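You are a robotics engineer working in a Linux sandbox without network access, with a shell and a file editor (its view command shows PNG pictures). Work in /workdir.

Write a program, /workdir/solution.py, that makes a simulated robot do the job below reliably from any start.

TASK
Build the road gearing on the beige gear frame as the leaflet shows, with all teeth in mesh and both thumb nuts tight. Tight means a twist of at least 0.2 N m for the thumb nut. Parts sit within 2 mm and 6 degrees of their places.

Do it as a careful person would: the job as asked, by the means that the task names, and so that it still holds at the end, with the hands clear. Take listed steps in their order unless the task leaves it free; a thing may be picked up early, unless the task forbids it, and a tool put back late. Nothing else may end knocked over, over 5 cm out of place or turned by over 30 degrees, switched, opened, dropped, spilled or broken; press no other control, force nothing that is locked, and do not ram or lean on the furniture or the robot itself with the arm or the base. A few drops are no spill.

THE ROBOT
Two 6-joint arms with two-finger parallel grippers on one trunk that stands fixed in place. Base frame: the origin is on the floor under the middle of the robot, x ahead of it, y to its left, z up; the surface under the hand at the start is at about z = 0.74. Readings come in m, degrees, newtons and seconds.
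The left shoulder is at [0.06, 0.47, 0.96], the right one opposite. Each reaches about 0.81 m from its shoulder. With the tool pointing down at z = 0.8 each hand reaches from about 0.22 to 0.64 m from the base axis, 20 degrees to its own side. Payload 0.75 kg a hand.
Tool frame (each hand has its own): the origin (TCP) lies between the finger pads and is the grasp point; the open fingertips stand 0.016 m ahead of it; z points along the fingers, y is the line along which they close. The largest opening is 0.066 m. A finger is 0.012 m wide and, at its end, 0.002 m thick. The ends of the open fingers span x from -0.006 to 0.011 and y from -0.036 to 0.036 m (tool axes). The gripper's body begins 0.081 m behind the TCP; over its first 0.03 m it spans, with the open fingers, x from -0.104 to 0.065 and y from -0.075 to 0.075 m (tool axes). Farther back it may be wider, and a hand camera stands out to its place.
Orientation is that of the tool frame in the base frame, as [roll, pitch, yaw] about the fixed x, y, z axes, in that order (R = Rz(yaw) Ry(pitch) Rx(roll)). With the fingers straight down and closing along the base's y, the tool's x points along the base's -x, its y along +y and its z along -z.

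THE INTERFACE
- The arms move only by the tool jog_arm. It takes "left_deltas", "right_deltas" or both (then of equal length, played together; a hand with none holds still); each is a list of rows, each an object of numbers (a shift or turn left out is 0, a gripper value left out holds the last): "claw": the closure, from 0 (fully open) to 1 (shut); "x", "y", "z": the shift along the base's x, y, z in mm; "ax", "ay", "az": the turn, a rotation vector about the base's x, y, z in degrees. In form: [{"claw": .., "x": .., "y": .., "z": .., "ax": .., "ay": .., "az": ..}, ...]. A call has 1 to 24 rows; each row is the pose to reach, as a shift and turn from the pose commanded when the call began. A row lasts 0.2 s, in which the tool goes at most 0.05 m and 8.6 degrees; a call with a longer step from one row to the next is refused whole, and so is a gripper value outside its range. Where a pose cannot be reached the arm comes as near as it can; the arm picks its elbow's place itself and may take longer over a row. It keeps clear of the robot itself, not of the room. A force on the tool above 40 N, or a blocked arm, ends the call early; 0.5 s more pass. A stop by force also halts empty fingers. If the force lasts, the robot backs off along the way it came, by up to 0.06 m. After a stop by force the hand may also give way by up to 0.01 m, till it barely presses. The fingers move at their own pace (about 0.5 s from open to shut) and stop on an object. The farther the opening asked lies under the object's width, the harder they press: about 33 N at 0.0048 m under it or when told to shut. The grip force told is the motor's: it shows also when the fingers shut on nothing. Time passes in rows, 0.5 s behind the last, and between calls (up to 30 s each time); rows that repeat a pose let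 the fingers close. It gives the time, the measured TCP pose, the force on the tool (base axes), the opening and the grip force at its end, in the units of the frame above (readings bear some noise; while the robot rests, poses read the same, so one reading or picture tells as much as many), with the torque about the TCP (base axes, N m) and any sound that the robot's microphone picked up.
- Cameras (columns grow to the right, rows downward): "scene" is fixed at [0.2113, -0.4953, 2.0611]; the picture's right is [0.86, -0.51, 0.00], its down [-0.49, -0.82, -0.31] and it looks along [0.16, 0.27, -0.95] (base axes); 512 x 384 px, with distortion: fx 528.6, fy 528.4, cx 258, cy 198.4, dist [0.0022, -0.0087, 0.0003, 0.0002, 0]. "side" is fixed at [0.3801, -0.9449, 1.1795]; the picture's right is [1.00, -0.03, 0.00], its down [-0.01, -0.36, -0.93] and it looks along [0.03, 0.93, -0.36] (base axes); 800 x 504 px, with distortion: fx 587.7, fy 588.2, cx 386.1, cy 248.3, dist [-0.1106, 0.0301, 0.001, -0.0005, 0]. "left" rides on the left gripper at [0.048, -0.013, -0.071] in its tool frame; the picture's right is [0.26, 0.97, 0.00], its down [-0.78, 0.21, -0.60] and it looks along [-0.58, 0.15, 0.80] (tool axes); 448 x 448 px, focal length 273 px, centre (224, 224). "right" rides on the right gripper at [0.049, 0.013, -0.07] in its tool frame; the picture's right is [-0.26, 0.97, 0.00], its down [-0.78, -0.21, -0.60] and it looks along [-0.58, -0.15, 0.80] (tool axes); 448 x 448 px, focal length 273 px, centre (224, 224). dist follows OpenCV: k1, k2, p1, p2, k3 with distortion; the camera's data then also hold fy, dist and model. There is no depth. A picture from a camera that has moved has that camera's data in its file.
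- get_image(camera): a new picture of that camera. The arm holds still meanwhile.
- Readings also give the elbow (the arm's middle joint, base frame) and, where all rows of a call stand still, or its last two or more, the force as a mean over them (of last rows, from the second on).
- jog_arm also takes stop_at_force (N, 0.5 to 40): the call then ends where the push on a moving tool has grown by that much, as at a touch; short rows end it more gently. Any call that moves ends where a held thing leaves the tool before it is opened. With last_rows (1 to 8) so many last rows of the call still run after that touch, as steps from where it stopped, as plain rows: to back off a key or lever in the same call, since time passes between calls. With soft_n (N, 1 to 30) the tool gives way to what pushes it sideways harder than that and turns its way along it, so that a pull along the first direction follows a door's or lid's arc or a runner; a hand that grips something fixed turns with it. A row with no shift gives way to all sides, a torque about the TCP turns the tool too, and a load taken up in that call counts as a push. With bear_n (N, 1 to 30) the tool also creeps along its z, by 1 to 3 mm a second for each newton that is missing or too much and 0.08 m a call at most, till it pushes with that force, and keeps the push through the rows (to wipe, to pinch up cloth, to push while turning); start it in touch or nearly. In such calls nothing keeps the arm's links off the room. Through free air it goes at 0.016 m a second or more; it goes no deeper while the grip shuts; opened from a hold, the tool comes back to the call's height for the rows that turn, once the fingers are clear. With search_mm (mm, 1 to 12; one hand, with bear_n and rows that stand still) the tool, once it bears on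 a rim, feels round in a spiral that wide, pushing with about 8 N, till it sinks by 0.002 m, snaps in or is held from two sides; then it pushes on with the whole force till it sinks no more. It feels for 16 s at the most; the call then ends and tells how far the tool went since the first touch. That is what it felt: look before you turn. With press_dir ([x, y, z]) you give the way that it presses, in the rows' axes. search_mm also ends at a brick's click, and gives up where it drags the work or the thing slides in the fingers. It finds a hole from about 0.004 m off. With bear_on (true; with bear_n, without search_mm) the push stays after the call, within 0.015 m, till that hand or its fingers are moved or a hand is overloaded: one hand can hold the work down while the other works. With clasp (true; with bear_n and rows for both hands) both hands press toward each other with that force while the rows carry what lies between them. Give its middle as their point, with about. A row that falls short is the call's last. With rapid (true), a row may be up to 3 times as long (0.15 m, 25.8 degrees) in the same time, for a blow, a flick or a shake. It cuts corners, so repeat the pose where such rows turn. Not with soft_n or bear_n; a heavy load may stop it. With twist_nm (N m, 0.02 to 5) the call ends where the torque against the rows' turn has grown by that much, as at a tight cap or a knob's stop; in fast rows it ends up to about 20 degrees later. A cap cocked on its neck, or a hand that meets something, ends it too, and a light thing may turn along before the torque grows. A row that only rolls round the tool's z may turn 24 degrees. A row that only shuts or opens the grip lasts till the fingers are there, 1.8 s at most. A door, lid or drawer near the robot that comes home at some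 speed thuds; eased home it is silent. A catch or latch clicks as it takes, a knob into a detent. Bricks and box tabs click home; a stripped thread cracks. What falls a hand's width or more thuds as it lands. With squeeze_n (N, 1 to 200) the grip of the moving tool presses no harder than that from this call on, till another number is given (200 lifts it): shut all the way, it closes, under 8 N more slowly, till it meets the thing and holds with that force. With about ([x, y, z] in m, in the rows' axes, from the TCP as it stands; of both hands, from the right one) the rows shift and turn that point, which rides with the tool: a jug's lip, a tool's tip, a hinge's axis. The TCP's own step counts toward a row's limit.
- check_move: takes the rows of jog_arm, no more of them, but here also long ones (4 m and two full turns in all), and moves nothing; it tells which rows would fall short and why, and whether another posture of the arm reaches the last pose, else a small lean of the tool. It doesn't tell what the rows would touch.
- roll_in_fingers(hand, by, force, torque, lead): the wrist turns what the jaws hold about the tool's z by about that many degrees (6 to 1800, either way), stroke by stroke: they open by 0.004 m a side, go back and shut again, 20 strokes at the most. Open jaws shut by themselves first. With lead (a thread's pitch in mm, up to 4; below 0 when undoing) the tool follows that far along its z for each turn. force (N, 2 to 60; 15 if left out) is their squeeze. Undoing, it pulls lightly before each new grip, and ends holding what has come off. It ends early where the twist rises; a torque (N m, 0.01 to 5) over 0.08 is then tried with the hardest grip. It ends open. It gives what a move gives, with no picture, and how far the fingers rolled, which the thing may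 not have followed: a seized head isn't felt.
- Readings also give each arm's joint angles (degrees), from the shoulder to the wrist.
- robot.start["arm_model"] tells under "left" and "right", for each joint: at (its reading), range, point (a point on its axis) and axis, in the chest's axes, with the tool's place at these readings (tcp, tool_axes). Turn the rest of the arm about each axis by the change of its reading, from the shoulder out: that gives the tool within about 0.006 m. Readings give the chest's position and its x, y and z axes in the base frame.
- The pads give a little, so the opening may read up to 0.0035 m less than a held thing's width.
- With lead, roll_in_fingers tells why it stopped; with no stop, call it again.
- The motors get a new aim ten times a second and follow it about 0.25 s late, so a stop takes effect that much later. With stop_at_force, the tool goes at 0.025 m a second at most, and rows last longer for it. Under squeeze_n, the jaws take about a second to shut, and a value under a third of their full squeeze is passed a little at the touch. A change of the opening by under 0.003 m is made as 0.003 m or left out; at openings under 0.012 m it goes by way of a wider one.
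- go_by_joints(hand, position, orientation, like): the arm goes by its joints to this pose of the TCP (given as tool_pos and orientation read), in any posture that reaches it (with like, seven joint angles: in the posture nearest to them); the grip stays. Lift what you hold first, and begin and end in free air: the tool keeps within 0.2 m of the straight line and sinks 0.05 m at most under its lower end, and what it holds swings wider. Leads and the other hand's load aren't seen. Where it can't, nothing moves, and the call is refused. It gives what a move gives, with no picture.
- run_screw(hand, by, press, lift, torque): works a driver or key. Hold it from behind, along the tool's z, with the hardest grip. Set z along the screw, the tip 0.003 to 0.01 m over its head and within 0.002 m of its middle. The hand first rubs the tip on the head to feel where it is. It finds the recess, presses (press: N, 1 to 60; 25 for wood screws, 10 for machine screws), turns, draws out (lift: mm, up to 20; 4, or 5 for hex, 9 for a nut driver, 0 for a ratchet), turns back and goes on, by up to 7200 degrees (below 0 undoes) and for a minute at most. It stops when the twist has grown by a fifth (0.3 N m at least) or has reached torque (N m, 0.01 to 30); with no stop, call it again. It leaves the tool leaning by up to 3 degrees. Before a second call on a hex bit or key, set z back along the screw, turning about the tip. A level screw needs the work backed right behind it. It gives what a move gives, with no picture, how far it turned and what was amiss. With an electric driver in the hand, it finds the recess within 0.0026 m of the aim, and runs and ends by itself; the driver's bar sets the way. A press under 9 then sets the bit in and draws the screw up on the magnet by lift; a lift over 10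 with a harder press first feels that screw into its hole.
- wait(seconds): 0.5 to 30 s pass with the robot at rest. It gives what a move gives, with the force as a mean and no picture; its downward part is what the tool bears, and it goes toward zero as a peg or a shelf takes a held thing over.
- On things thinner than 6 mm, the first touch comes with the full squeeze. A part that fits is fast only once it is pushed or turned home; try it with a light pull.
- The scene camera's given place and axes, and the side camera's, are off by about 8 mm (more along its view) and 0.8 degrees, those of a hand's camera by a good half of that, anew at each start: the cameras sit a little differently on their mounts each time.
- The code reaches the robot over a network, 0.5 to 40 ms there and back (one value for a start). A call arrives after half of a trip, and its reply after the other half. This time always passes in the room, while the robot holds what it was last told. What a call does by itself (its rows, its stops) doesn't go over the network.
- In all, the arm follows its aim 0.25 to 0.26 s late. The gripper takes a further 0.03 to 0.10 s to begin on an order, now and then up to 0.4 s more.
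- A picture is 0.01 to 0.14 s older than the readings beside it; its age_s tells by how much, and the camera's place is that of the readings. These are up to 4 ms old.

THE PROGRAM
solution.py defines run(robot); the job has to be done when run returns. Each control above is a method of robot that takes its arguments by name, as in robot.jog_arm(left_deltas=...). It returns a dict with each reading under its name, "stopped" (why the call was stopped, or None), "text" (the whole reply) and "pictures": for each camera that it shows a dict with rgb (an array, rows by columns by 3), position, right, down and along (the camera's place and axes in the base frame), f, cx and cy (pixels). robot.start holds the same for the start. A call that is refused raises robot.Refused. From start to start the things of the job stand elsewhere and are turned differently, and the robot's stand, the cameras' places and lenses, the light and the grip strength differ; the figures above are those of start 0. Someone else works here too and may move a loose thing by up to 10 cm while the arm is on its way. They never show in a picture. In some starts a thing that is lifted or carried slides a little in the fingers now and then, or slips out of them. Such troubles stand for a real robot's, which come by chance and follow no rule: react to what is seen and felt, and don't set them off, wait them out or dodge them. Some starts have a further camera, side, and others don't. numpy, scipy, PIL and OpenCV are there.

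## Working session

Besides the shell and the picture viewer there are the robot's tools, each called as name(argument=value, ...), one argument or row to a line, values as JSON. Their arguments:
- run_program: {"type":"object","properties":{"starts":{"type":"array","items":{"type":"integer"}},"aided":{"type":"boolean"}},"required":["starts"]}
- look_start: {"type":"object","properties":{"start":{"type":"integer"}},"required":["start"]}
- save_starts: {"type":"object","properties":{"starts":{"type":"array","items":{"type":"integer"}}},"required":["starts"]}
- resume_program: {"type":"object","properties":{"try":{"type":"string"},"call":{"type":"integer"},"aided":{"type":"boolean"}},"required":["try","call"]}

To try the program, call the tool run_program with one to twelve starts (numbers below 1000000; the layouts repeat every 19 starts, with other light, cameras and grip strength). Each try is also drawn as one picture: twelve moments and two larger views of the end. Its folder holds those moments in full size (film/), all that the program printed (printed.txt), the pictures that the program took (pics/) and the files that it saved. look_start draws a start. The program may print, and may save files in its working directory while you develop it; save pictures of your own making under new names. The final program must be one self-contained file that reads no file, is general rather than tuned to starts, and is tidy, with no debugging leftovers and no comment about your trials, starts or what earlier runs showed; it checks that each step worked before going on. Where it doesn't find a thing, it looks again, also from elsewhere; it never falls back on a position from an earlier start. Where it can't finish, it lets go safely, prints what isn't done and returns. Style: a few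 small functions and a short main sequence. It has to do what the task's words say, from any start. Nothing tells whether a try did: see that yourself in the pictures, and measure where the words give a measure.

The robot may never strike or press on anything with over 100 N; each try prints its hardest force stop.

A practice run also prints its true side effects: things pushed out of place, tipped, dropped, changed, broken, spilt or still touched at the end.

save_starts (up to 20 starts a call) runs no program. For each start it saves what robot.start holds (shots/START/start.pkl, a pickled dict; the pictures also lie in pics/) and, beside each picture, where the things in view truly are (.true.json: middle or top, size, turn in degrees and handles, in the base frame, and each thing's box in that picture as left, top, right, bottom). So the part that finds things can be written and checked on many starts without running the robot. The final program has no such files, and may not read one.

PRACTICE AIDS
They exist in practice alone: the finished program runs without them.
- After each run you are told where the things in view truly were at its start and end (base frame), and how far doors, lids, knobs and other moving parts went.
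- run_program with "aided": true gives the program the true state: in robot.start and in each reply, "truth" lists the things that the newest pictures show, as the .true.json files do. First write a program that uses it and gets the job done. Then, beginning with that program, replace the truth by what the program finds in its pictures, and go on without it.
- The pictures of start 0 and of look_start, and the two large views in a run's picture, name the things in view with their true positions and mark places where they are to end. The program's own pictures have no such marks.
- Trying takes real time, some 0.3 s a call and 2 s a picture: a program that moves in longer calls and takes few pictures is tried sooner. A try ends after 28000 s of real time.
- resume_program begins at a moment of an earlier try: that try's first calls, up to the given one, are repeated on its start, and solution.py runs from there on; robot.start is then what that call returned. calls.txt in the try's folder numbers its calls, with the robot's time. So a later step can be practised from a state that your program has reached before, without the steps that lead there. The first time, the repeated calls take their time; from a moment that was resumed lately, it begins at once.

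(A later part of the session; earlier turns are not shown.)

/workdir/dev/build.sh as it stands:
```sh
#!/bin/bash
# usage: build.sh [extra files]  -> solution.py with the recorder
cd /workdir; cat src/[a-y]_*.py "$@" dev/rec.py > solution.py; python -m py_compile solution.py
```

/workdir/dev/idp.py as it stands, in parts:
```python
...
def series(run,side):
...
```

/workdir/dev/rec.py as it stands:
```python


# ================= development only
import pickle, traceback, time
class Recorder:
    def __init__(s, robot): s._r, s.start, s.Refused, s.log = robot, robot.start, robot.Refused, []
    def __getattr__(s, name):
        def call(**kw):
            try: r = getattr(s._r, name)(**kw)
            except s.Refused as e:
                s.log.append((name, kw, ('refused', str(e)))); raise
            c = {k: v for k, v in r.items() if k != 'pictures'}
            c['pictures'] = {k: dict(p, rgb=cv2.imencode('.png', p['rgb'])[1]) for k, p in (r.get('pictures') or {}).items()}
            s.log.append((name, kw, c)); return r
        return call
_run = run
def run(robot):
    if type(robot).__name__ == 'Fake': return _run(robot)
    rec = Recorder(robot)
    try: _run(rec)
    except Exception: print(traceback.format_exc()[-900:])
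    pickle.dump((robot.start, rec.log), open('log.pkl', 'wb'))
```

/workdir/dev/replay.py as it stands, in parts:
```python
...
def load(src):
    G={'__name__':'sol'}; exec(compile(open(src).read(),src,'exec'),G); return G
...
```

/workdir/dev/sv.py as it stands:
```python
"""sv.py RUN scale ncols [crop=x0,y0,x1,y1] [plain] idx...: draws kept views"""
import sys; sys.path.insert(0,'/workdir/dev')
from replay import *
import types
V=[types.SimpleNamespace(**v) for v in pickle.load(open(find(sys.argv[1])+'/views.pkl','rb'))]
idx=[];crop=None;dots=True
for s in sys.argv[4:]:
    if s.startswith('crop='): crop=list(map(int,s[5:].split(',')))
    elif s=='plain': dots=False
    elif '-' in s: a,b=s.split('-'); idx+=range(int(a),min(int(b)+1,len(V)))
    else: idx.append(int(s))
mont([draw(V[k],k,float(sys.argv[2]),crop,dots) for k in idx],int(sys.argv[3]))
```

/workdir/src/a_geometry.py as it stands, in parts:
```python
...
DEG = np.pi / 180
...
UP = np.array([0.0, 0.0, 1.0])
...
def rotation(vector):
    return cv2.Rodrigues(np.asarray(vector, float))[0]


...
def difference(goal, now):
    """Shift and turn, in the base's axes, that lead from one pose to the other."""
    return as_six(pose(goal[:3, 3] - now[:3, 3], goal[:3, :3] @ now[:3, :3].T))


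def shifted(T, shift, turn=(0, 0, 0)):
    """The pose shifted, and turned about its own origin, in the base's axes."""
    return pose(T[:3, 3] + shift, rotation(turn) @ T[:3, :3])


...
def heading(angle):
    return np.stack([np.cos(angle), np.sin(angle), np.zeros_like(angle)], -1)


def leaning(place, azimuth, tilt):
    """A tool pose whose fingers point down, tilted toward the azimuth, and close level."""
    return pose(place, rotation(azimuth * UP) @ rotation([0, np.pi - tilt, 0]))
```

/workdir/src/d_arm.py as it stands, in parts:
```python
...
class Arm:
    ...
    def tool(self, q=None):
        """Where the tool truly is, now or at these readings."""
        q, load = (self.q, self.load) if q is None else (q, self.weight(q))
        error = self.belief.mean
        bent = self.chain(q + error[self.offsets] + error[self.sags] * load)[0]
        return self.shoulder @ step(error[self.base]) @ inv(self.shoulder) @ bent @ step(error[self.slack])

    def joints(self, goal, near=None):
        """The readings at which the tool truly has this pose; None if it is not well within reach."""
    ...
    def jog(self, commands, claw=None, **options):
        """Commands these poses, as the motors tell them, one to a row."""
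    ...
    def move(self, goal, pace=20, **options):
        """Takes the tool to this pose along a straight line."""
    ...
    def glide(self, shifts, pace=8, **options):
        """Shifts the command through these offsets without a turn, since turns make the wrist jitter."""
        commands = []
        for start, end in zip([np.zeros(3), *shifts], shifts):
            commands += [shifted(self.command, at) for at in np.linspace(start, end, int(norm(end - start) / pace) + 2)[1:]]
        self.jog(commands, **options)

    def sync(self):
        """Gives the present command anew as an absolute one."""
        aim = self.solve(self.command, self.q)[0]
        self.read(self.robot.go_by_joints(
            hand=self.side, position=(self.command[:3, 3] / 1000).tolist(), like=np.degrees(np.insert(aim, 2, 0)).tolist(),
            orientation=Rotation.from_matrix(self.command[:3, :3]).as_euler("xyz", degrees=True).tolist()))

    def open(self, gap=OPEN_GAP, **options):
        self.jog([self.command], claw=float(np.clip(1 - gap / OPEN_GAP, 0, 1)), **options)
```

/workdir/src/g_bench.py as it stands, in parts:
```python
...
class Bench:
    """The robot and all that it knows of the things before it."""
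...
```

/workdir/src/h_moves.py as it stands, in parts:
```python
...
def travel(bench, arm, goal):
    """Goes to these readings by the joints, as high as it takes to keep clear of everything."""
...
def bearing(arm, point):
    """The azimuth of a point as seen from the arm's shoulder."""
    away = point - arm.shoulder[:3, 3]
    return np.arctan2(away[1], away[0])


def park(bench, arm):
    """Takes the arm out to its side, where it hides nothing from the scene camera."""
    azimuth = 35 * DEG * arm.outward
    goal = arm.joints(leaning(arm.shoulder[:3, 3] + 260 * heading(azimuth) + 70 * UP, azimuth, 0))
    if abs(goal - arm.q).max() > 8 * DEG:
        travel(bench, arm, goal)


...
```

run_program(
  starts=[0,5,7],
  aided=true,
)

```text
start 0: the program ran to its end; ended at 121 s after 59 calls; force stops 0; side effects: none; picture: runs/015_start0/film.png
truly, at the start (base frame, m): crank pinion middle [0.449, -0.031, 0.759], turned -155.0 degrees; idler gear middle [0.514, 0.079, 0.759], turned -172.0 degrees; double gear middle [0.394, 0.151, 0.759], turned 166.0 degrees; shaft spacer middle [0.5, -0.332, 0.747], turned 101.0 degrees; final wheel middle [0.401, -0.364, 0.752], turned -38.0 degrees; bridge bar middle [0.364, -0.158, 0.762], turned -82.0 degrees; thumb nut middle [0.644, -0.405, 0.747], turned -86.0 degrees; thumb nut middle [0.455, -0.244, 0.747], turned 88.0 degrees; bar rest middle [0.364, -0.158, 0.749], turned -82.0 degrees
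truly, at the end (base frame, m): crank pinion middle [0.449, -0.031, 0.759], turned -155.0 degrees; idler gear middle [0.514, 0.079, 0.759], turned -172.0 degrees; double gear middle [0.394, 0.151, 0.759], turned 166.0 degrees; shaft spacer middle [0.5, -0.332, 0.747], turned 101.0 degrees; final wheel middle [0.401, -0.364, 0.752], turned -38.0 degrees; bridge bar middle [0.364, -0.158, 0.762], turned -82.0 degrees; thumb nut middle [0.644, -0.405, 0.747], turned -86.0 degrees; thumb nut middle [0.455, -0.244, 0.747], turned 88.0 degrees; bar rest middle [0.364, -0.158, 0.749], turned -82.0 degrees; leaflet middle [0.81, -0.035, 0.873], turned -78.0 degrees
0.9,-1.5,0.3  -0.7,0.1,-0.3  0.6,0.1,-0.1  -0.1,0.5,0.1  -0.0,0.1,0.0  -0.2,-0.7,0.3 | -0.1,-0.6,0.2  -0.4,-0.3,0.1  -0.7,-0.2,0.4  0.1,-0.1,-0.2  [-0.1 -0.1 -0. ]
0.6,0.5,1.3  -0.4,-2.7,-1.6  0.0,-0.5,0.3  -0.6,-0.3,0.6  0.3,0.3,-0.4  -0.1,0.4,-0.2 | -0.1,0.4,0.2  -0.2,0.3,-0.3  0.2,0.5,-0.1  0.5,0.5,0.1  [-0.1 -0.1 -0.5]
0.2,-1.6,0.3  0.8,-0.3,3.4  0.3,-0.9,2.3  -0.1,0.1,-0.2  -0.7,0.7,-0.5  -0.0,-0.6,-2.0 | 0.3,-0.1,-2.7  0.3,0.0,-4.5  0.7,-0.1,-5.6  0.1,0.1,-4.0  [ 0.3 -0.3 -0.3]
0.1,-1.2,0.9  -0.0,0.4,-0.8  0.5,-0.8,0.4  -1.1,-0.2,-0.0  0.8,0.5,-0.3  -0.2,-0.5,-0.4 | -0.8,-0.3,-0.0  0.1,-0.1,-0.0  0.1,-0.0,0.5  0.4,0.0,-0.3  [ 0.1 -0.2  0.1]
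0.0,0.7,0.4  0.8,-4.0,-0.4  0.0,-0.5,-0.7  -0.8,0.1,1.5  0.2,0.1,-0.6  -0.1,-0.1,-0.1 | 0.6,-0.2,0.1  0.4,-0.0,0.0  0.5,-0.1,-0.1  0.4,-0.0,-0.1  [ 0.1 -0.1 -0.4]

start 5: the program ran to its end; ended at 120 s after 58 calls; force stops 0; side effects: none; picture: runs/015_start5/film.png
truly, at the start (base frame, m): crank pinion middle [0.418, -0.114, 0.759], turned 102.0 degrees; idler gear middle [0.359, 0.071, 0.759], turned -149.0 degrees; double gear middle [0.397, 0.189, 0.759], turned 143.0 degrees; shaft spacer middle [0.466, -0.308, 0.747], turned 0.0 degrees; final wheel middle [0.34, -0.351, 0.752], turned -21.0 degrees; bridge bar middle [0.305, -0.16, 0.762], turned -82.0 degrees; thumb nut middle [0.437, -0.002, 0.747], turned 6.0 degrees; thumb nut middle [0.459, -0.35, 0.747], turned 85.0 degrees; bar rest middle [0.305, -0.16, 0.749], turned -82.0 degrees
truly, at the end (base frame, m): crank pinion middle [0.418, -0.114, 0.759], turned 102.0 degrees; idler gear middle [0.359, 0.071, 0.759], turned -149.0 degrees; double gear middle [0.397, 0.189, 0.759], turned 143.0 degrees; shaft spacer middle [0.466, -0.308, 0.747], turned 0.0 degrees; final wheel middle [0.34, -0.351, 0.752], turned -21.0 degrees; bridge bar middle [0.305, -0.16, 0.762], turned -82.0 degrees; thumb nut middle [0.437, -0.002, 0.747], turned 6.0 degrees; thumb nut middle [0.459, -0.35, 0.747], turned 85.0 degrees; bar rest middle [0.305, -0.16, 0.749], turned -82.0 degrees; leaflet middle [0.771, -0.062, 0.873], turned -108.0 degrees
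1.6,-0.0,-1.7  -0.5,1.8,1.8  0.3,-0.8,-0.3  -0.9,-0.6,-0.0  -0.1,1.1,1.0  -0.7,-0.7,-1.4 | -0.9,-0.7,-0.6  -0.7,-0.5,-1.3  -0.4,-0.5,0.6  0.6,-0.4,0.4  [-0.1 -0.1  0.3]
-0.7,0.2,0.5  0.4,-2.1,-0.6  1.1,-0.2,-0.3  0.2,1.1,-0.3  -0.3,0.7,0.2  0.3,-1.0,-0.2 | -0.3,-0.9,0.3  -0.8,-0.9,0.8  -0.8,-0.9,1.1  -0.4,-0.8,-0.0  [ 0.2  0.1 -0.4]
1.0,-1.9,0.2  0.6,1.2,9.0  -1.0,-0.6,-0.6  2.0,0.2,-0.0  -0.6,-0.8,3.8  -0.4,1.6,0.2 | -0.8,1.9,-2.3  -1.2,2.1,-4.2  -0.2,2.0,-5.7  -1.6,2.0,-11.6  [ 0.9 -0.8 -0.3]
-0.7,1.0,-0.9  1.6,-2.3,0.5  -0.9,0.1,0.5  0.4,-0.6,1.5  -1.2,-0.0,-0.9  0.2,0.9,0.4 | -0.1,1.0,-0.4  -0.3,0.9,-0.1  1.2,0.9,0.1  1.4,0.9,0.6  [0.1 0.1 0.2]
0.8,-1.4,1.6  -0.3,1.1,-0.5  -0.9,-0.5,0.4  0.9,1.2,-3.2  -1.6,0.0,2.1  0.5,0.2,0.1 | 0.1,0.0,-0.0  0.9,0.2,-0.0  1.2,-0.1,-0.2  2.7,-0.1,0.3  [-0.  -0.1  0.1]

start 7: the program ran to its end; ended at 119 s after 58 calls; force stops 0; side effects: none; picture: runs/015_start7/film.png
truly, at the start (base frame, m): crank pinion middle [0.456, 0.009, 0.759], turned -155.0 degrees; idler gear middle [0.518, 0.242, 0.759], turned 62.0 degrees; double gear middle [0.316, 0.262, 0.759], turned 178.0 degrees; shaft spacer middle [0.576, -0.233, 0.747], turned 107.0 degrees; final wheel middle [0.343, -0.21, 0.752], turned -44.0 degrees; bridge bar middle [0.34, 0.042, 0.762], turned -113.0 degrees; thumb nut middle [0.482, -0.174, 0.747], turned 4.0 degrees; thumb nut middle [0.378, -0.089, 0.747], turned 5.0 degrees; bar rest middle [0.34, 0.042, 0.749], turned -113.0 degrees
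truly, at the end (base frame, m): crank pinion middle [0.456, 0.009, 0.759], turned -155.0 degrees; idler gear middle [0.518, 0.242, 0.759], turned 62.0 degrees; double gear middle [0.316, 0.262, 0.759], turned 178.0 degrees; shaft spacer middle [0.576, -0.233, 0.747], turned 107.0 degrees; final wheel middle [0.343, -0.21, 0.752], turned -44.0 degrees; bridge bar middle [0.34, 0.042, 0.762], turned -113.0 degrees; thumb nut middle [0.482, -0.174, 0.747], turned 4.0 degrees; thumb nut middle [0.378, -0.089, 0.747], turned 5.0 degrees; bar rest middle [0.34, 0.042, 0.749], turned -113.0 degrees; leaflet middle [0.774, 0.008, 0.873], turned -96.0 degrees; valve spindle middle [0.577, 0.578, 0.765], turned -90.0 degrees; spindle rest middle [0.576, 0.575, 0.753], turned -90.0 degrees
1.1,-1.3,1.3  0.1,1.9,-1.0  -0.9,0.5,-0.1  0.3,-0.8,0.3  0.5,-0.2,-0.1  -0.9,-0.0,0.1 | -0.8,-0.0,0.8  -1.5,0.1,0.2  -0.4,0.2,-0.1  -0.6,-0.1,0.6  [ 0.1 -0.  -0.1]
0.4,1.8,-0.4  0.5,-4.9,1.1  -0.0,-0.7,-0.0  -0.5,0.5,-0.3  -0.1,0.1,0.3  0.3,0.8,-0.1 | 0.5,1.0,0.2  -0.3,0.9,-0.9  0.7,1.1,-0.5  -0.1,1.1,-1.4  [-0.1 -0.1 -0.4]
0.2,-1.1,1.5  0.8,0.3,3.3  0.5,-0.6,2.4  -0.2,1.3,-0.2  -0.7,-0.7,-0.5  -0.5,-0.7,0.1 | 0.7,-0.6,1.4  0.2,-0.6,-1.3  -0.3,-0.4,-5.3  -0.1,-0.6,-7.0  [ 0.3 -0.4 -0.3]
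-0.3,1.2,1.0  -0.7,-3.5,-1.0  1.5,-0.6,-0.6  -0.3,0.7,0.4  -0.3,-0.4,0.7  0.5,-0.0,-0.8 | 0.2,0.9,-0.7  0.2,0.8,-0.4  -0.7,0.9,0.7  -0.0,0.9,0.1  [0. 0. 0.]
-0.0,-0.9,1.1  -0.5,0.6,-0.9  1.1,-1.5,0.7  0.2,0.7,-0.1  0.0,-0.1,-0.3  -0.4,-0.1,-1.0 | -0.3,0.4,-0.0  -0.1,0.2,-0.2  -1.1,0.0,-0.5  -0.9,0.4,-0.7  [ 0.2  0.1 -0.2]
```

```bash
cd /workdir; cat > /tmp/t.py <<'EOF'
import sys; sys.path.insert(0,'/workdir/dev')
from idp import *
arm,G,S=series('runs/015_start5','right')
for s in S[23:38]: print(s['i'],np.degrees(s['q']),np.degrees(s['aim']-s['q']),s['F'],'%.1f'%s['t'],len(s['rows']),[l for l in s['text'].split('\n') if not l.startswith(('left','right','chest','clock'))])
EOF
python /tmp/t.py
```

```text
23 [ 33.4  23.8  93.4   4.3  53.6 -23.8] [-0.2 -0.4 -0.1  0.2  0.  -0.4] [0.6 0.9 1.9] 52.9 3 []
24 [ 33.3  24.7  94.2   4.4  51.9 -24.1] [-0.2 -0.3 -0.1  0.2 -0.1 -0.3] [-0.1  0.7  1.4] 54.4 5 []
25 [ 44.3  44.9  53.6 -10.4  44.5  16.7] [ 0.2 -0.3 -2.1 -0.4  0.4  0.6] [-5.  -4.5 -0.2] 56.6 8 []
26 [ 44.3  46.5  56.2 -11.2  40.6  18. ] [-0.2 -0.4 -0.5 -0.4 -0.1  0.7] [0.4 0.5 1.7] 57.7 3 []
27 [ 44.   47.5  55.8 -11.2  40.6  17.7] [-0.1 -1.1 -0.6 -0.3  0.1  0.6] [ 2.4  2.6 -0.3] 60.4 11 []
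28 [ 44.2  47.4  54.  -10.8  42.5  17.2] [-0.1 -1.4  0.  -0.4 -0.4  0.8] [2.4 3.  0.8] 63.4 12 []
29 [ 44.1  46.7  55.4 -10.8  41.9  17.3] [-0.1 -0.9 -0.8 -0.4 -0.1  0.8] [4.1 2.6 0.7] 65.9 10 []
30 [ 44.2  47.7  54.3 -10.8  42.2  17.3] [-0.2 -1.3 -0.7 -0.3  0.1  0.6] [3.5 3.3 0.2] 68.6 11 []
31 [ 44.   47.5  53.9 -10.7  42.9  17.1] [-0.1 -1.5 -0.3 -0.3 -0.2  0.6] [ 3.   4.  -0.2] 71.3 11 []
32 [ 44.   47.5  54.1 -10.8  42.5  17.2] [-0.  -1.4 -0.2 -0.3 -0.2  0.6] [1.5 0.9 0.6] 72.2 2 []
33 [ 43.9  47.5  54.5 -10.8  41.8  17.3] [-0.  -1.2 -0.3 -0.4  0.   0.7] [ 1.5  2.7 -0.4] 73.2 2 []
34 [ 44.   47.5  55.2 -11.1  41.2  17.6] [-0.1 -1.  -0.4 -0.3 -0.2  0.6] [2.6 2.6 2.3] 74.3 3 []
35 [ 44.   47.9  55.9 -11.5  39.5  18.3] [-0.  -0.6 -0.1 -0.4 -0.2  0.5] [0.  1.1 1.2] 75.8 5 []
36 [ 23.5   8.1 115.6  -0.1  56.2  -0. ] [-0.2 -1.4  0.5  0.3 -0.2 -0.3] [ 2.8  2.  -0.6] 79.0 13 []
37 [ 23.5  11.6 118.   -0.1  50.3  -0. ] [ 0.2 -0.2  0.1  0.2 -0.2 -0. ] [ 0.9 -0.1  0.7] 80.1 3 []
```

```bash
cd /workdir; cat > dev/x6.py <<'EOF'


np.set_printoptions(precision=1, suppress=True, linewidth=200)
def run(robot):
    bench = Bench(robot)
    for arm in bench.arms: park(bench, arm)
    arm = bench.arms[1]; arm.sync(); out = []
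    for mode in (0, 1):
      A = []
      for p, sw, tilt in (((520, -100, 870), 0, 30), ((450, -200, 860), 20, 10), ((560, -20, 870), -10, 38), ((500, -150, 870), 40, 25)):
        p = np.array(p, float); goal = leaning(p, bearing(arm, p) + sw * DEG, tilt * DEG)
        az = bearing(arm, p); back = 36 * UP + 14 * heading(az + 1.57)
        travel(bench, arm, arm.joints(shifted(goal, back))); arm.move(goal, 8)
        E = [difference(goal, arm.tool())]
        for i in range(6):
            fix = 0.7 * E[-1][:3]
            shares = (.5, 1, 1, .75, .53, .35, .21, .11, .04, 0) if mode == 0 else (.5, 1, 1, .8, .62, .48, .36, .27, .2, .15, .1, .06, .03, .01, 0)
            arm.jog([shifted(arm.command, fix + s * back) for s in shares])
            E.append(difference(goal, arm.tool()))
        z = 0
        for dz in (3, 3, 6):
            z += dz; arm.glide([-dz * UP], 1.6); E.append(difference(shifted(goal, -z * UP), arm.tool()))
        E = np.array(E); R = rotation(-az * UP); E[:, :3] = E[:, :3] @ R.T; A.append(E[:, :3])
      A = np.array(A); print(mode, 'first', np.sqrt((A[:, 0] ** 2).mean(0)), 'second', np.sqrt((A[:, 1] ** 2).mean(0)), 'later', np.sqrt((A[:, 3:7] ** 2).mean((0, 1))), 'drift', np.sqrt(((A[:, 7:] - A[:, 6:7]) ** 2).mean(0)).ravel())
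EOF
dev/build.sh dev/x6.py
```

```text
(no output)
```

run_program(
  starts=[0,5,7,3],
  aided=true,
)

```text
start 0: the program ran to its end; ended at 216 s after 93 calls; force stops 0; side effects: none; picture: runs/016_start0/film.png
truly, at the start (base frame, m): crank pinion middle [0.449, -0.031, 0.759], turned -155.0 degrees; idler gear middle [0.514, 0.079, 0.759], turned -172.0 degrees; double gear middle [0.394, 0.151, 0.759], turned 166.0 degrees; shaft spacer middle [0.5, -0.332, 0.747], turned 101.0 degrees; final wheel middle [0.401, -0.364, 0.752], turned -38.0 degrees; bridge bar middle [0.364, -0.158, 0.762], turned -82.0 degrees; thumb nut middle [0.644, -0.405, 0.747], turned -86.0 degrees; thumb nut middle [0.455, -0.244, 0.747], turned 88.0 degrees; bar rest middle [0.364, -0.158, 0.749], turned -82.0 degrees
truly, at the end (base frame, m): crank pinion middle [0.449, -0.031, 0.759], turned -155.0 degrees; idler gear middle [0.514, 0.079, 0.759], turned -172.0 degrees; double gear middle [0.394, 0.151, 0.759], turned 166.0 degrees; shaft spacer middle [0.5, -0.332, 0.747], turned 101.0 degrees; final wheel middle [0.401, -0.364, 0.752], turned -38.0 degrees; bridge bar middle [0.364, -0.158, 0.762], turned -82.0 degrees; thumb nut middle [0.644, -0.405, 0.747], turned -86.0 degrees; thumb nut middle [0.455, -0.244, 0.747], turned 88.0 degrees; bar rest middle [0.364, -0.158, 0.749], turned -82.0 degrees; leaflet middle [0.81, -0.035, 0.873], turned -78.0 degrees
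0 first [0.5 0.4 0.4] second [0.4 0.6 0.5] later [0.4 0.4 0.4] drift [0.3 0.5 0.4 0.2 0.5 0.7 0.2 0.6 1.1]
1 first [0.7 0.8 0.4] second [0.3 0.5 1.3] later [0.5 0.5 0.8] drift [0.2 0.2 0.3 0.5 0.3 0.7 0.5 0.4 0.4]

start 5: the program ran to its end; ended at 216 s after 92 calls; force stops 0; side effects: none; picture: runs/016_start5/film.png
truly, at the start (base frame, m): crank pinion middle [0.418, -0.114, 0.759], turned 102.0 degrees; idler gear middle [0.359, 0.071, 0.759], turned -149.0 degrees; double gear middle [0.397, 0.189, 0.759], turned 143.0 degrees; shaft spacer middle [0.466, -0.308, 0.747], turned 0.0 degrees; final wheel middle [0.34, -0.351, 0.752], turned -21.0 degrees; bridge bar middle [0.305, -0.16, 0.762], turned -82.0 degrees; thumb nut middle [0.437, -0.002, 0.747], turned 6.0 degrees; thumb nut middle [0.459, -0.35, 0.747], turned 85.0 degrees; bar rest middle [0.305, -0.16, 0.749], turned -82.0 degrees
truly, at the end (base frame, m): crank pinion middle [0.418, -0.114, 0.759], turned 102.0 degrees; idler gear middle [0.359, 0.071, 0.759], turned -149.0 degrees; double gear middle [0.397, 0.189, 0.759], turned 143.0 degrees; shaft spacer middle [0.466, -0.308, 0.747], turned 0.0 degrees; final wheel middle [0.34, -0.351, 0.752], turned -21.0 degrees; bridge bar middle [0.305, -0.16, 0.762], turned -82.0 degrees; thumb nut middle [0.437, -0.002, 0.747], turned 6.0 degrees; thumb nut middle [0.459, -0.35, 0.747], turned 85.0 degrees; bar rest middle [0.305, -0.16, 0.749], turned -82.0 degrees; leaflet middle [0.771, -0.062, 0.873], turned -108.0 degrees
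0 first [0.9 0.6 0.7] second [0.6 0.4 0.7] later [0.6 0.7 1.1] drift [0.5 0.9 0.8 0.7 0.9 0.6 1.2 1.2 0.9]
1 first [0.9 0.3 0.7] second [1.2 0.4 1.6] later [0.8 0.6 0.9] drift [0.4 0.4 0.6 0.5 0.7 1.  0.5 0.9 1. ]

start 7: the program ran to its end; ended at 215 s after 92 calls; force stops 0; side effects: none; picture: runs/016_start7/film.png
truly, at the start (base frame, m): crank pinion middle [0.456, 0.009, 0.759], turned -155.0 degrees; idler gear middle [0.518, 0.242, 0.759], turned 62.0 degrees; double gear middle [0.316, 0.262, 0.759], turned 178.0 degrees; shaft spacer middle [0.576, -0.233, 0.747], turned 107.0 degrees; final wheel middle [0.343, -0.21, 0.752], turned -44.0 degrees; bridge bar middle [0.34, 0.042, 0.762], turned -113.0 degrees; thumb nut middle [0.482, -0.174, 0.747], turned 4.0 degrees; thumb nut middle [0.378, -0.089, 0.747], turned 5.0 degrees; bar rest middle [0.34, 0.042, 0.749], turned -113.0 degrees
truly, at the end (base frame, m): crank pinion middle [0.456, 0.009, 0.759], turned -155.0 degrees; idler gear middle [0.518, 0.242, 0.759], turned 62.0 degrees; double gear middle [0.316, 0.262, 0.759], turned 178.0 degrees; shaft spacer middle [0.576, -0.233, 0.747], turned 107.0 degrees; final wheel middle [0.343, -0.21, 0.752], turned -44.0 degrees; bridge bar middle [0.34, 0.042, 0.762], turned -113.0 degrees; thumb nut middle [0.482, -0.174, 0.747], turned 4.0 degrees; thumb nut middle [0.378, -0.089, 0.747], turned 5.0 degrees; bar rest middle [0.34, 0.042, 0.749], turned -113.0 degrees; leaflet middle [0.774, 0.008, 0.873], turned -96.0 degrees; valve spindle middle [0.577, 0.578, 0.765], turned -90.0 degrees; spindle rest middle [0.576, 0.575, 0.753], turned -90.0 degrees
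0 first [0.8 1.  0.7] second [0.6 1.  0.7] later [0.5 0.5 0.8] drift [0.4 0.2 0.3 0.5 0.3 0.9 0.3 0.7 0.7]
1 first [0.4 0.4 0.3] second [0.4 0.4 0.8] later [0.7 0.6 0.8] drift [0.7 0.6 0.6 0.6 0.7 0.7 0.4 0.7 0.5]

start 3: the program ran to its end; ended at 218 s after 92 calls; force stops 0; side effects: none; picture: runs/016_start3/film.png
truly, at the start (base frame, m): crank pinion middle [0.362, 0.307, 0.759], turned 3.0 degrees; idler gear middle [0.526, 0.163, 0.759], turned -2.0 degrees; double gear middle [0.466, 0.302, 0.759], turned 166.0 degrees; shaft spacer middle [0.414, -0.228, 0.747], turned -133.0 degrees; final wheel middle [0.514, -0.26, 0.752], turned 3.0 degrees; bridge bar middle [0.284, -0.154, 0.762], turned -97.0 degrees; thumb nut middle [0.399, 0.198, 0.747], turned -100.0 degrees; thumb nut middle [0.367, 0.108, 0.747], turned -54.0 degrees; bar rest middle [0.284, -0.154, 0.749], turned -97.0 degrees; valve spindle middle [0.527, 0.528, 0.765], turned -90.0 degrees; leaflet middle [0.734, -0.06, 0.873], turned -88.0 degrees
truly, at the end (base frame, m): crank pinion middle [0.362, 0.307, 0.759], turned 3.0 degrees; idler gear middle [0.526, 0.163, 0.759], turned -2.0 degrees; double gear middle [0.466, 0.302, 0.759], turned 166.0 degrees; shaft spacer middle [0.414, -0.228, 0.747], turned -133.0 degrees; final wheel middle [0.514, -0.26, 0.752], turned 3.0 degrees; bridge bar middle [0.284, -0.154, 0.762], turned -97.0 degrees; thumb nut middle [0.399, 0.198, 0.747], turned -100.0 degrees; thumb nut middle [0.367, 0.108, 0.747], turned -54.0 degrees; leaflet middle [0.734, -0.06, 0.873], turned -88.0 degrees; bar rest middle [0.284, -0.154, 0.749], turned -97.0 degrees; valve spindle middle [0.527, 0.528, 0.765], turned -90.0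 degrees; spindle rest middle [0.526, 0.525, 0.753], turned -90.0 degrees
0 first [0.4 0.7 0.3] second [0.3 0.6 0.4] later [0.5 0.3 0.7] drift [0.3 0.4 0.5 0.4 0.7 0.5 0.3 0.8 0.4]
1 first [0.4 0.7 0.3] second [0.4 0.6 0.5] later [0.4 0.3 0.5] drift [0.2 0.5 0.4 0.2 0.6 0.7 0.3 0.8 0.5]
```

```bash
cd /workdir; python - <<'EOF'
import pickle
start,log=pickle.load(open('runs/009_start0/log.pkl','rb'))
for n,k,r in log[-4:]:
    print(n,k if n=='get_image' else '', r.get('truth'))
EOF
ls shots/0 shots/0/pics; python dev/sv.py 008_start0 1.5 3 0-2 >/dev/null 2>&1; python - <<'EOF'
import pickle
V=pickle.load(open('/workdir/runs/008_start0/views.pkl','rb'))
print([(k,[f['name'] for f in v['fits']]) for k,v in enumerate(V) if any('bar' in f['name'] or 'nut' in f['name'] for f in v['fits'])])
EOF
```

```text
jog_arm  [{'name': 'crank pinion', 'centre': [0.606, -0.057, 0.787], 'size': [0.04, 0.039, 0.038], 'yaw': -162.0, 'tilt': 0, 'foot_top_z': [0.768, 0.806]}, {'name': 'idler gear', 'centre': [0.514, 0.079, 0.759], 'size': [0.055, 0.055, 0.038], 'yaw': -172.0, 'tilt': 0, 'foot_top_z': [0.74, 0.778]}, {'name': 'double gear', 'centre': [0.394, 0.151, 0.759], 'size': [0.075, 0.075, 0.038], 'yaw': 166.0, 'tilt': 0, 'foot_top_z': [0.74, 0.778]}, {'name': 'shaft spacer', 'centre': [0.5, -0.332, 0.747], 'size': [0.022, 0.022, 0.014], 'yaw': 101.0, 'tilt': 0, 'foot_top_z': [0.74, 0.754]}, {'name': 'final wheel', 'centre': [0.401, -0.364, 0.752], 'size': [0.09, 0.09, 0.024], 'yaw': -38.0, 'tilt': 0, 'foot_top_z': [0.74, 0.764]}, {'name': 'bridge bar', 'centre': [0.364, -0.158, 0.762], 'size': [0.185, 0.022, 0.008], 'yaw': -82.0, 'tilt': 0, 'foot_top_z': [0.758, 0.766]}, {'name': 'thumb nut', 'centre': [0.644, -0.405, 0.747], 'size': [0.027, 0.027, 0.013], 'yaw': -86.0, 'tilt': 0, 'foot_top_z':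 [0.74, 0.753]}, {'name': 'thumb nut', 'centre': [0.455, -0.244, 0.747], 'size': [0.027, 0.027, 0.013], 'yaw': 88.0, 'tilt': 0, 'foot_top_z': [0.74, 0.753]}, {'name': 'leaflet', 'centre': [0.81, -0.035, 0.873], 'size': [0.42, 0.193, 0.265], 'yaw': -78.0, 'tilt': 0, 'foot_top_z': [0.74, 1.005]}, {'name': 'bar rest', 'centre': [0.364, -0.158, 0.749], 'size': [0.15, 0.045, 0.018], 'yaw': -82.0, 'tilt': 0, 'foot_top_z': [0.74, 0.758]}]
get_image {'camera': 'right'} [{'name': 'crank pinion', 'centre': [0.606, -0.057, 0.787], 'size': [0.04, 0.039, 0.038], 'yaw': -162.0, 'tilt': 0, 'foot_top_z': [0.768, 0.806]}, {'name': 'idler gear', 'centre': [0.514, 0.079, 0.759], 'size': [0.055, 0.055, 0.038], 'yaw': -172.0, 'tilt': 0, 'foot_top_z': [0.74, 0.778]}, {'name': 'double gear', 'centre': [0.394, 0.151, 0.759], 'size': [0.075, 0.075, 0.038], 'yaw': 166.0, 'tilt': 0, 'foot_top_z': [0.74, 0.778]}, {'name': 'shaft spacer', 'centre': [0.5, -0.332, 0.747], 'size': [0.022, 0.022, 0.014], 'yaw': 101.0, 'tilt': 0, 'foot_top_z': [0.74, 0.754]}, {'name': 'final wheel', 'centre': [0.401, -0.364, 0.752], 'size': [0.09, 0.09, 0.024], 'yaw': -38.0, 'tilt': 0, 'foot_top_z': [0.74, 0.764]}, {'name': 'bridge bar', 'centre': [0.364, -0.158, 0.762], 'size': [0.185, 0.022, 0.008], 'yaw': -82.0, 'tilt': 0, 'foot_top_z': [0.758, 0.766]}, {'name': 'thumb nut', 'centre': [0.644, -0.405, 0.747], 'size': [0.027, 0.027, 0.013], 'yaw': -86.0, 'tilt': 0, 'foot_top_z': [0.74, 0.753]}, {'name': 'thumb nut', 'centre': [0.455, -0.244, 0.747], 'size': [0.027, 0.027, 0.013], 'yaw': 88.0, 'tilt': 0, 'foot_top_z': [0.74, 0.753]}, {'name': 'leaflet', 'centre': [0.81, -0.035, 0.873], 'size': [0.42, 0.193, 0.265], 'yaw': -78.0, 'tilt': 0, 'foot_top_z': [0.74, 1.005]}, {'name': 'bar rest', 'centre': [0.364, -0.158, 0.749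], 'size': [0.15, 0.045, 0.018], 'yaw': -82.0, 'tilt': 0, 'foot_top_z': [0.74, 0.758]}]
jog_arm  [{'name': 'crank pinion', 'centre': [0.606, -0.057, 0.787], 'size': [0.04, 0.039, 0.038], 'yaw': -162.0, 'tilt': 0, 'foot_top_z': [0.768, 0.806]}, {'name': 'idler gear', 'centre': [0.514, 0.079, 0.759], 'size': [0.055, 0.055, 0.038], 'yaw': -172.0, 'tilt': 0, 'foot_top_z': [0.74, 0.778]}, {'name': 'double gear', 'centre': [0.394, 0.151, 0.759], 'size': [0.075, 0.075, 0.038], 'yaw': 166.0, 'tilt': 0, 'foot_top_z': [0.74, 0.778]}, {'name': 'shaft spacer', 'centre': [0.5, -0.332, 0.747], 'size': [0.022, 0.022, 0.014], 'yaw': 101.0, 'tilt': 0, 'foot_top_z': [0.74, 0.754]}, {'name': 'final wheel', 'centre': [0.401, -0.364, 0.752], 'size': [0.09, 0.09, 0.024], 'yaw': -38.0, 'tilt': 0, 'foot_top_z': [0.74, 0.764]}, {'name': 'bridge bar', 'centre': [0.364, -0.158, 0.762], 'size': [0.185, 0.022, 0.008], 'yaw': -82.0, 'tilt': 0, 'foot_top_z': [0.758, 0.766]}, {'name': 'thumb nut', 'centre': [0.644, -0.405, 0.747], 'size': [0.027, 0.027, 0.013], 'yaw': -86.0, 'tilt': 0, 'foot_top_z': [0.74, 0.753]}, {'name': 'thumb nut', 'centre': [0.455, -0.244, 0.747], 'size': [0.027, 0.027, 0.013], 'yaw': 88.0, 'tilt': 0, 'foot_top_z': [0.74, 0.753]}, {'name': 'leaflet', 'centre': [0.81, -0.035, 0.873], 'size': [0.42, 0.193, 0.265], 'yaw': -78.0, 'tilt': 0, 'foot_top_z': [0.74, 1.005]}, {'name': 'bar rest', 'centre': [0.364, -0.158, 0.749], 'size': [0.15, 0.045, 0.018], 'yaw': -82.0, 'tilt': 0, 'foot_top_z': [0.74, 0.758]}]
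get_image {'camera': 'right'} [{'name': 'crank pinion', 'centre': [0.606, -0.057, 0.787], 'size': [0.04, 0.039, 0.038], 'yaw': -162.0, 'tilt': 0, 'foot_top_z': [0.768, 0.806]}, {'name': 'idler gear', 'centre': [0.514, 0.079, 0.759], 'size': [0.055, 0.055, 0.038], 'yaw': -172.0, 'tilt': 0, 'foot_top_z': [0.74, 0.778]}, {'name': 'double gear', 'centre': [0.394, 0.151, 0.759], 'size': [0.075, 0.075, 0.038], 'yaw': 166.0, 'tilt': 0, 'foot_top_z': [0.74, 0.778]}, {'name': 'shaft spacer', 'centre': [0.5, -0.332, 0.747], 'size': [0.022, 0.022, 0.014], 'yaw': 101.0, 'tilt': 0, 'foot_top_z': [0.74, 0.754]}, {'name': 'final wheel', 'centre': [0.401, -0.364, 0.752], 'size': [0.09, 0.09, 0.024], 'yaw': -38.0, 'tilt': 0, 'foot_top_z': [0.74, 0.764]}, {'name': 'bridge bar', 'centre': [0.364, -0.158, 0.762], 'size': [0.185, 0.022, 0.008], 'yaw': -82.0, 'tilt': 0, 'foot_top_z': [0.758, 0.766]}, {'name': 'thumb nut', 'centre': [0.644, -0.405, 0.747], 'size': [0.027, 0.027, 0.013], 'yaw': -86.0, 'tilt': 0, 'foot_top_z': [0.74, 0.753]}, {'name': 'thumb nut', 'centre': [0.455, -0.244, 0.747], 'size': [0.027, 0.027, 0.013], 'yaw': 88.0, 'tilt': 0, 'foot_top_z': [0.74, 0.753]}, {'name': 'leaflet', 'centre': [0.81, -0.035, 0.873], 'size': [0.42, 0.193, 0.265], 'yaw': -78.0, 'tilt': 0, 'foot_top_z': [0.74, 1.005]}, {'name': 'bar rest', 'centre': [0.364, -0.158, 0.749], 'size': [0.15, 0.045, 0.018], 'yaw': -82.0, 'tilt': 0, 'foot_top_z': [0.74, 0.758]}]
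shots/0:
pics
start.pkl

shots/0/pics:
000_left.json
000_left.png
000_left.true.json
000_right.json
000_right.png
000_right.true.json
000_scene.json
000_scene.png
000_scene.true.json
000_side.json
000_side.png
000_side.true.json
[(15, ['bridge bar']), (19, ['thumb nut']), (20, ['thumb nut'])]
```

```bash
cd /workdir; python dev/sv.py 008_start0 1.6 2 plain 15 20
```

```text
(no output)
```

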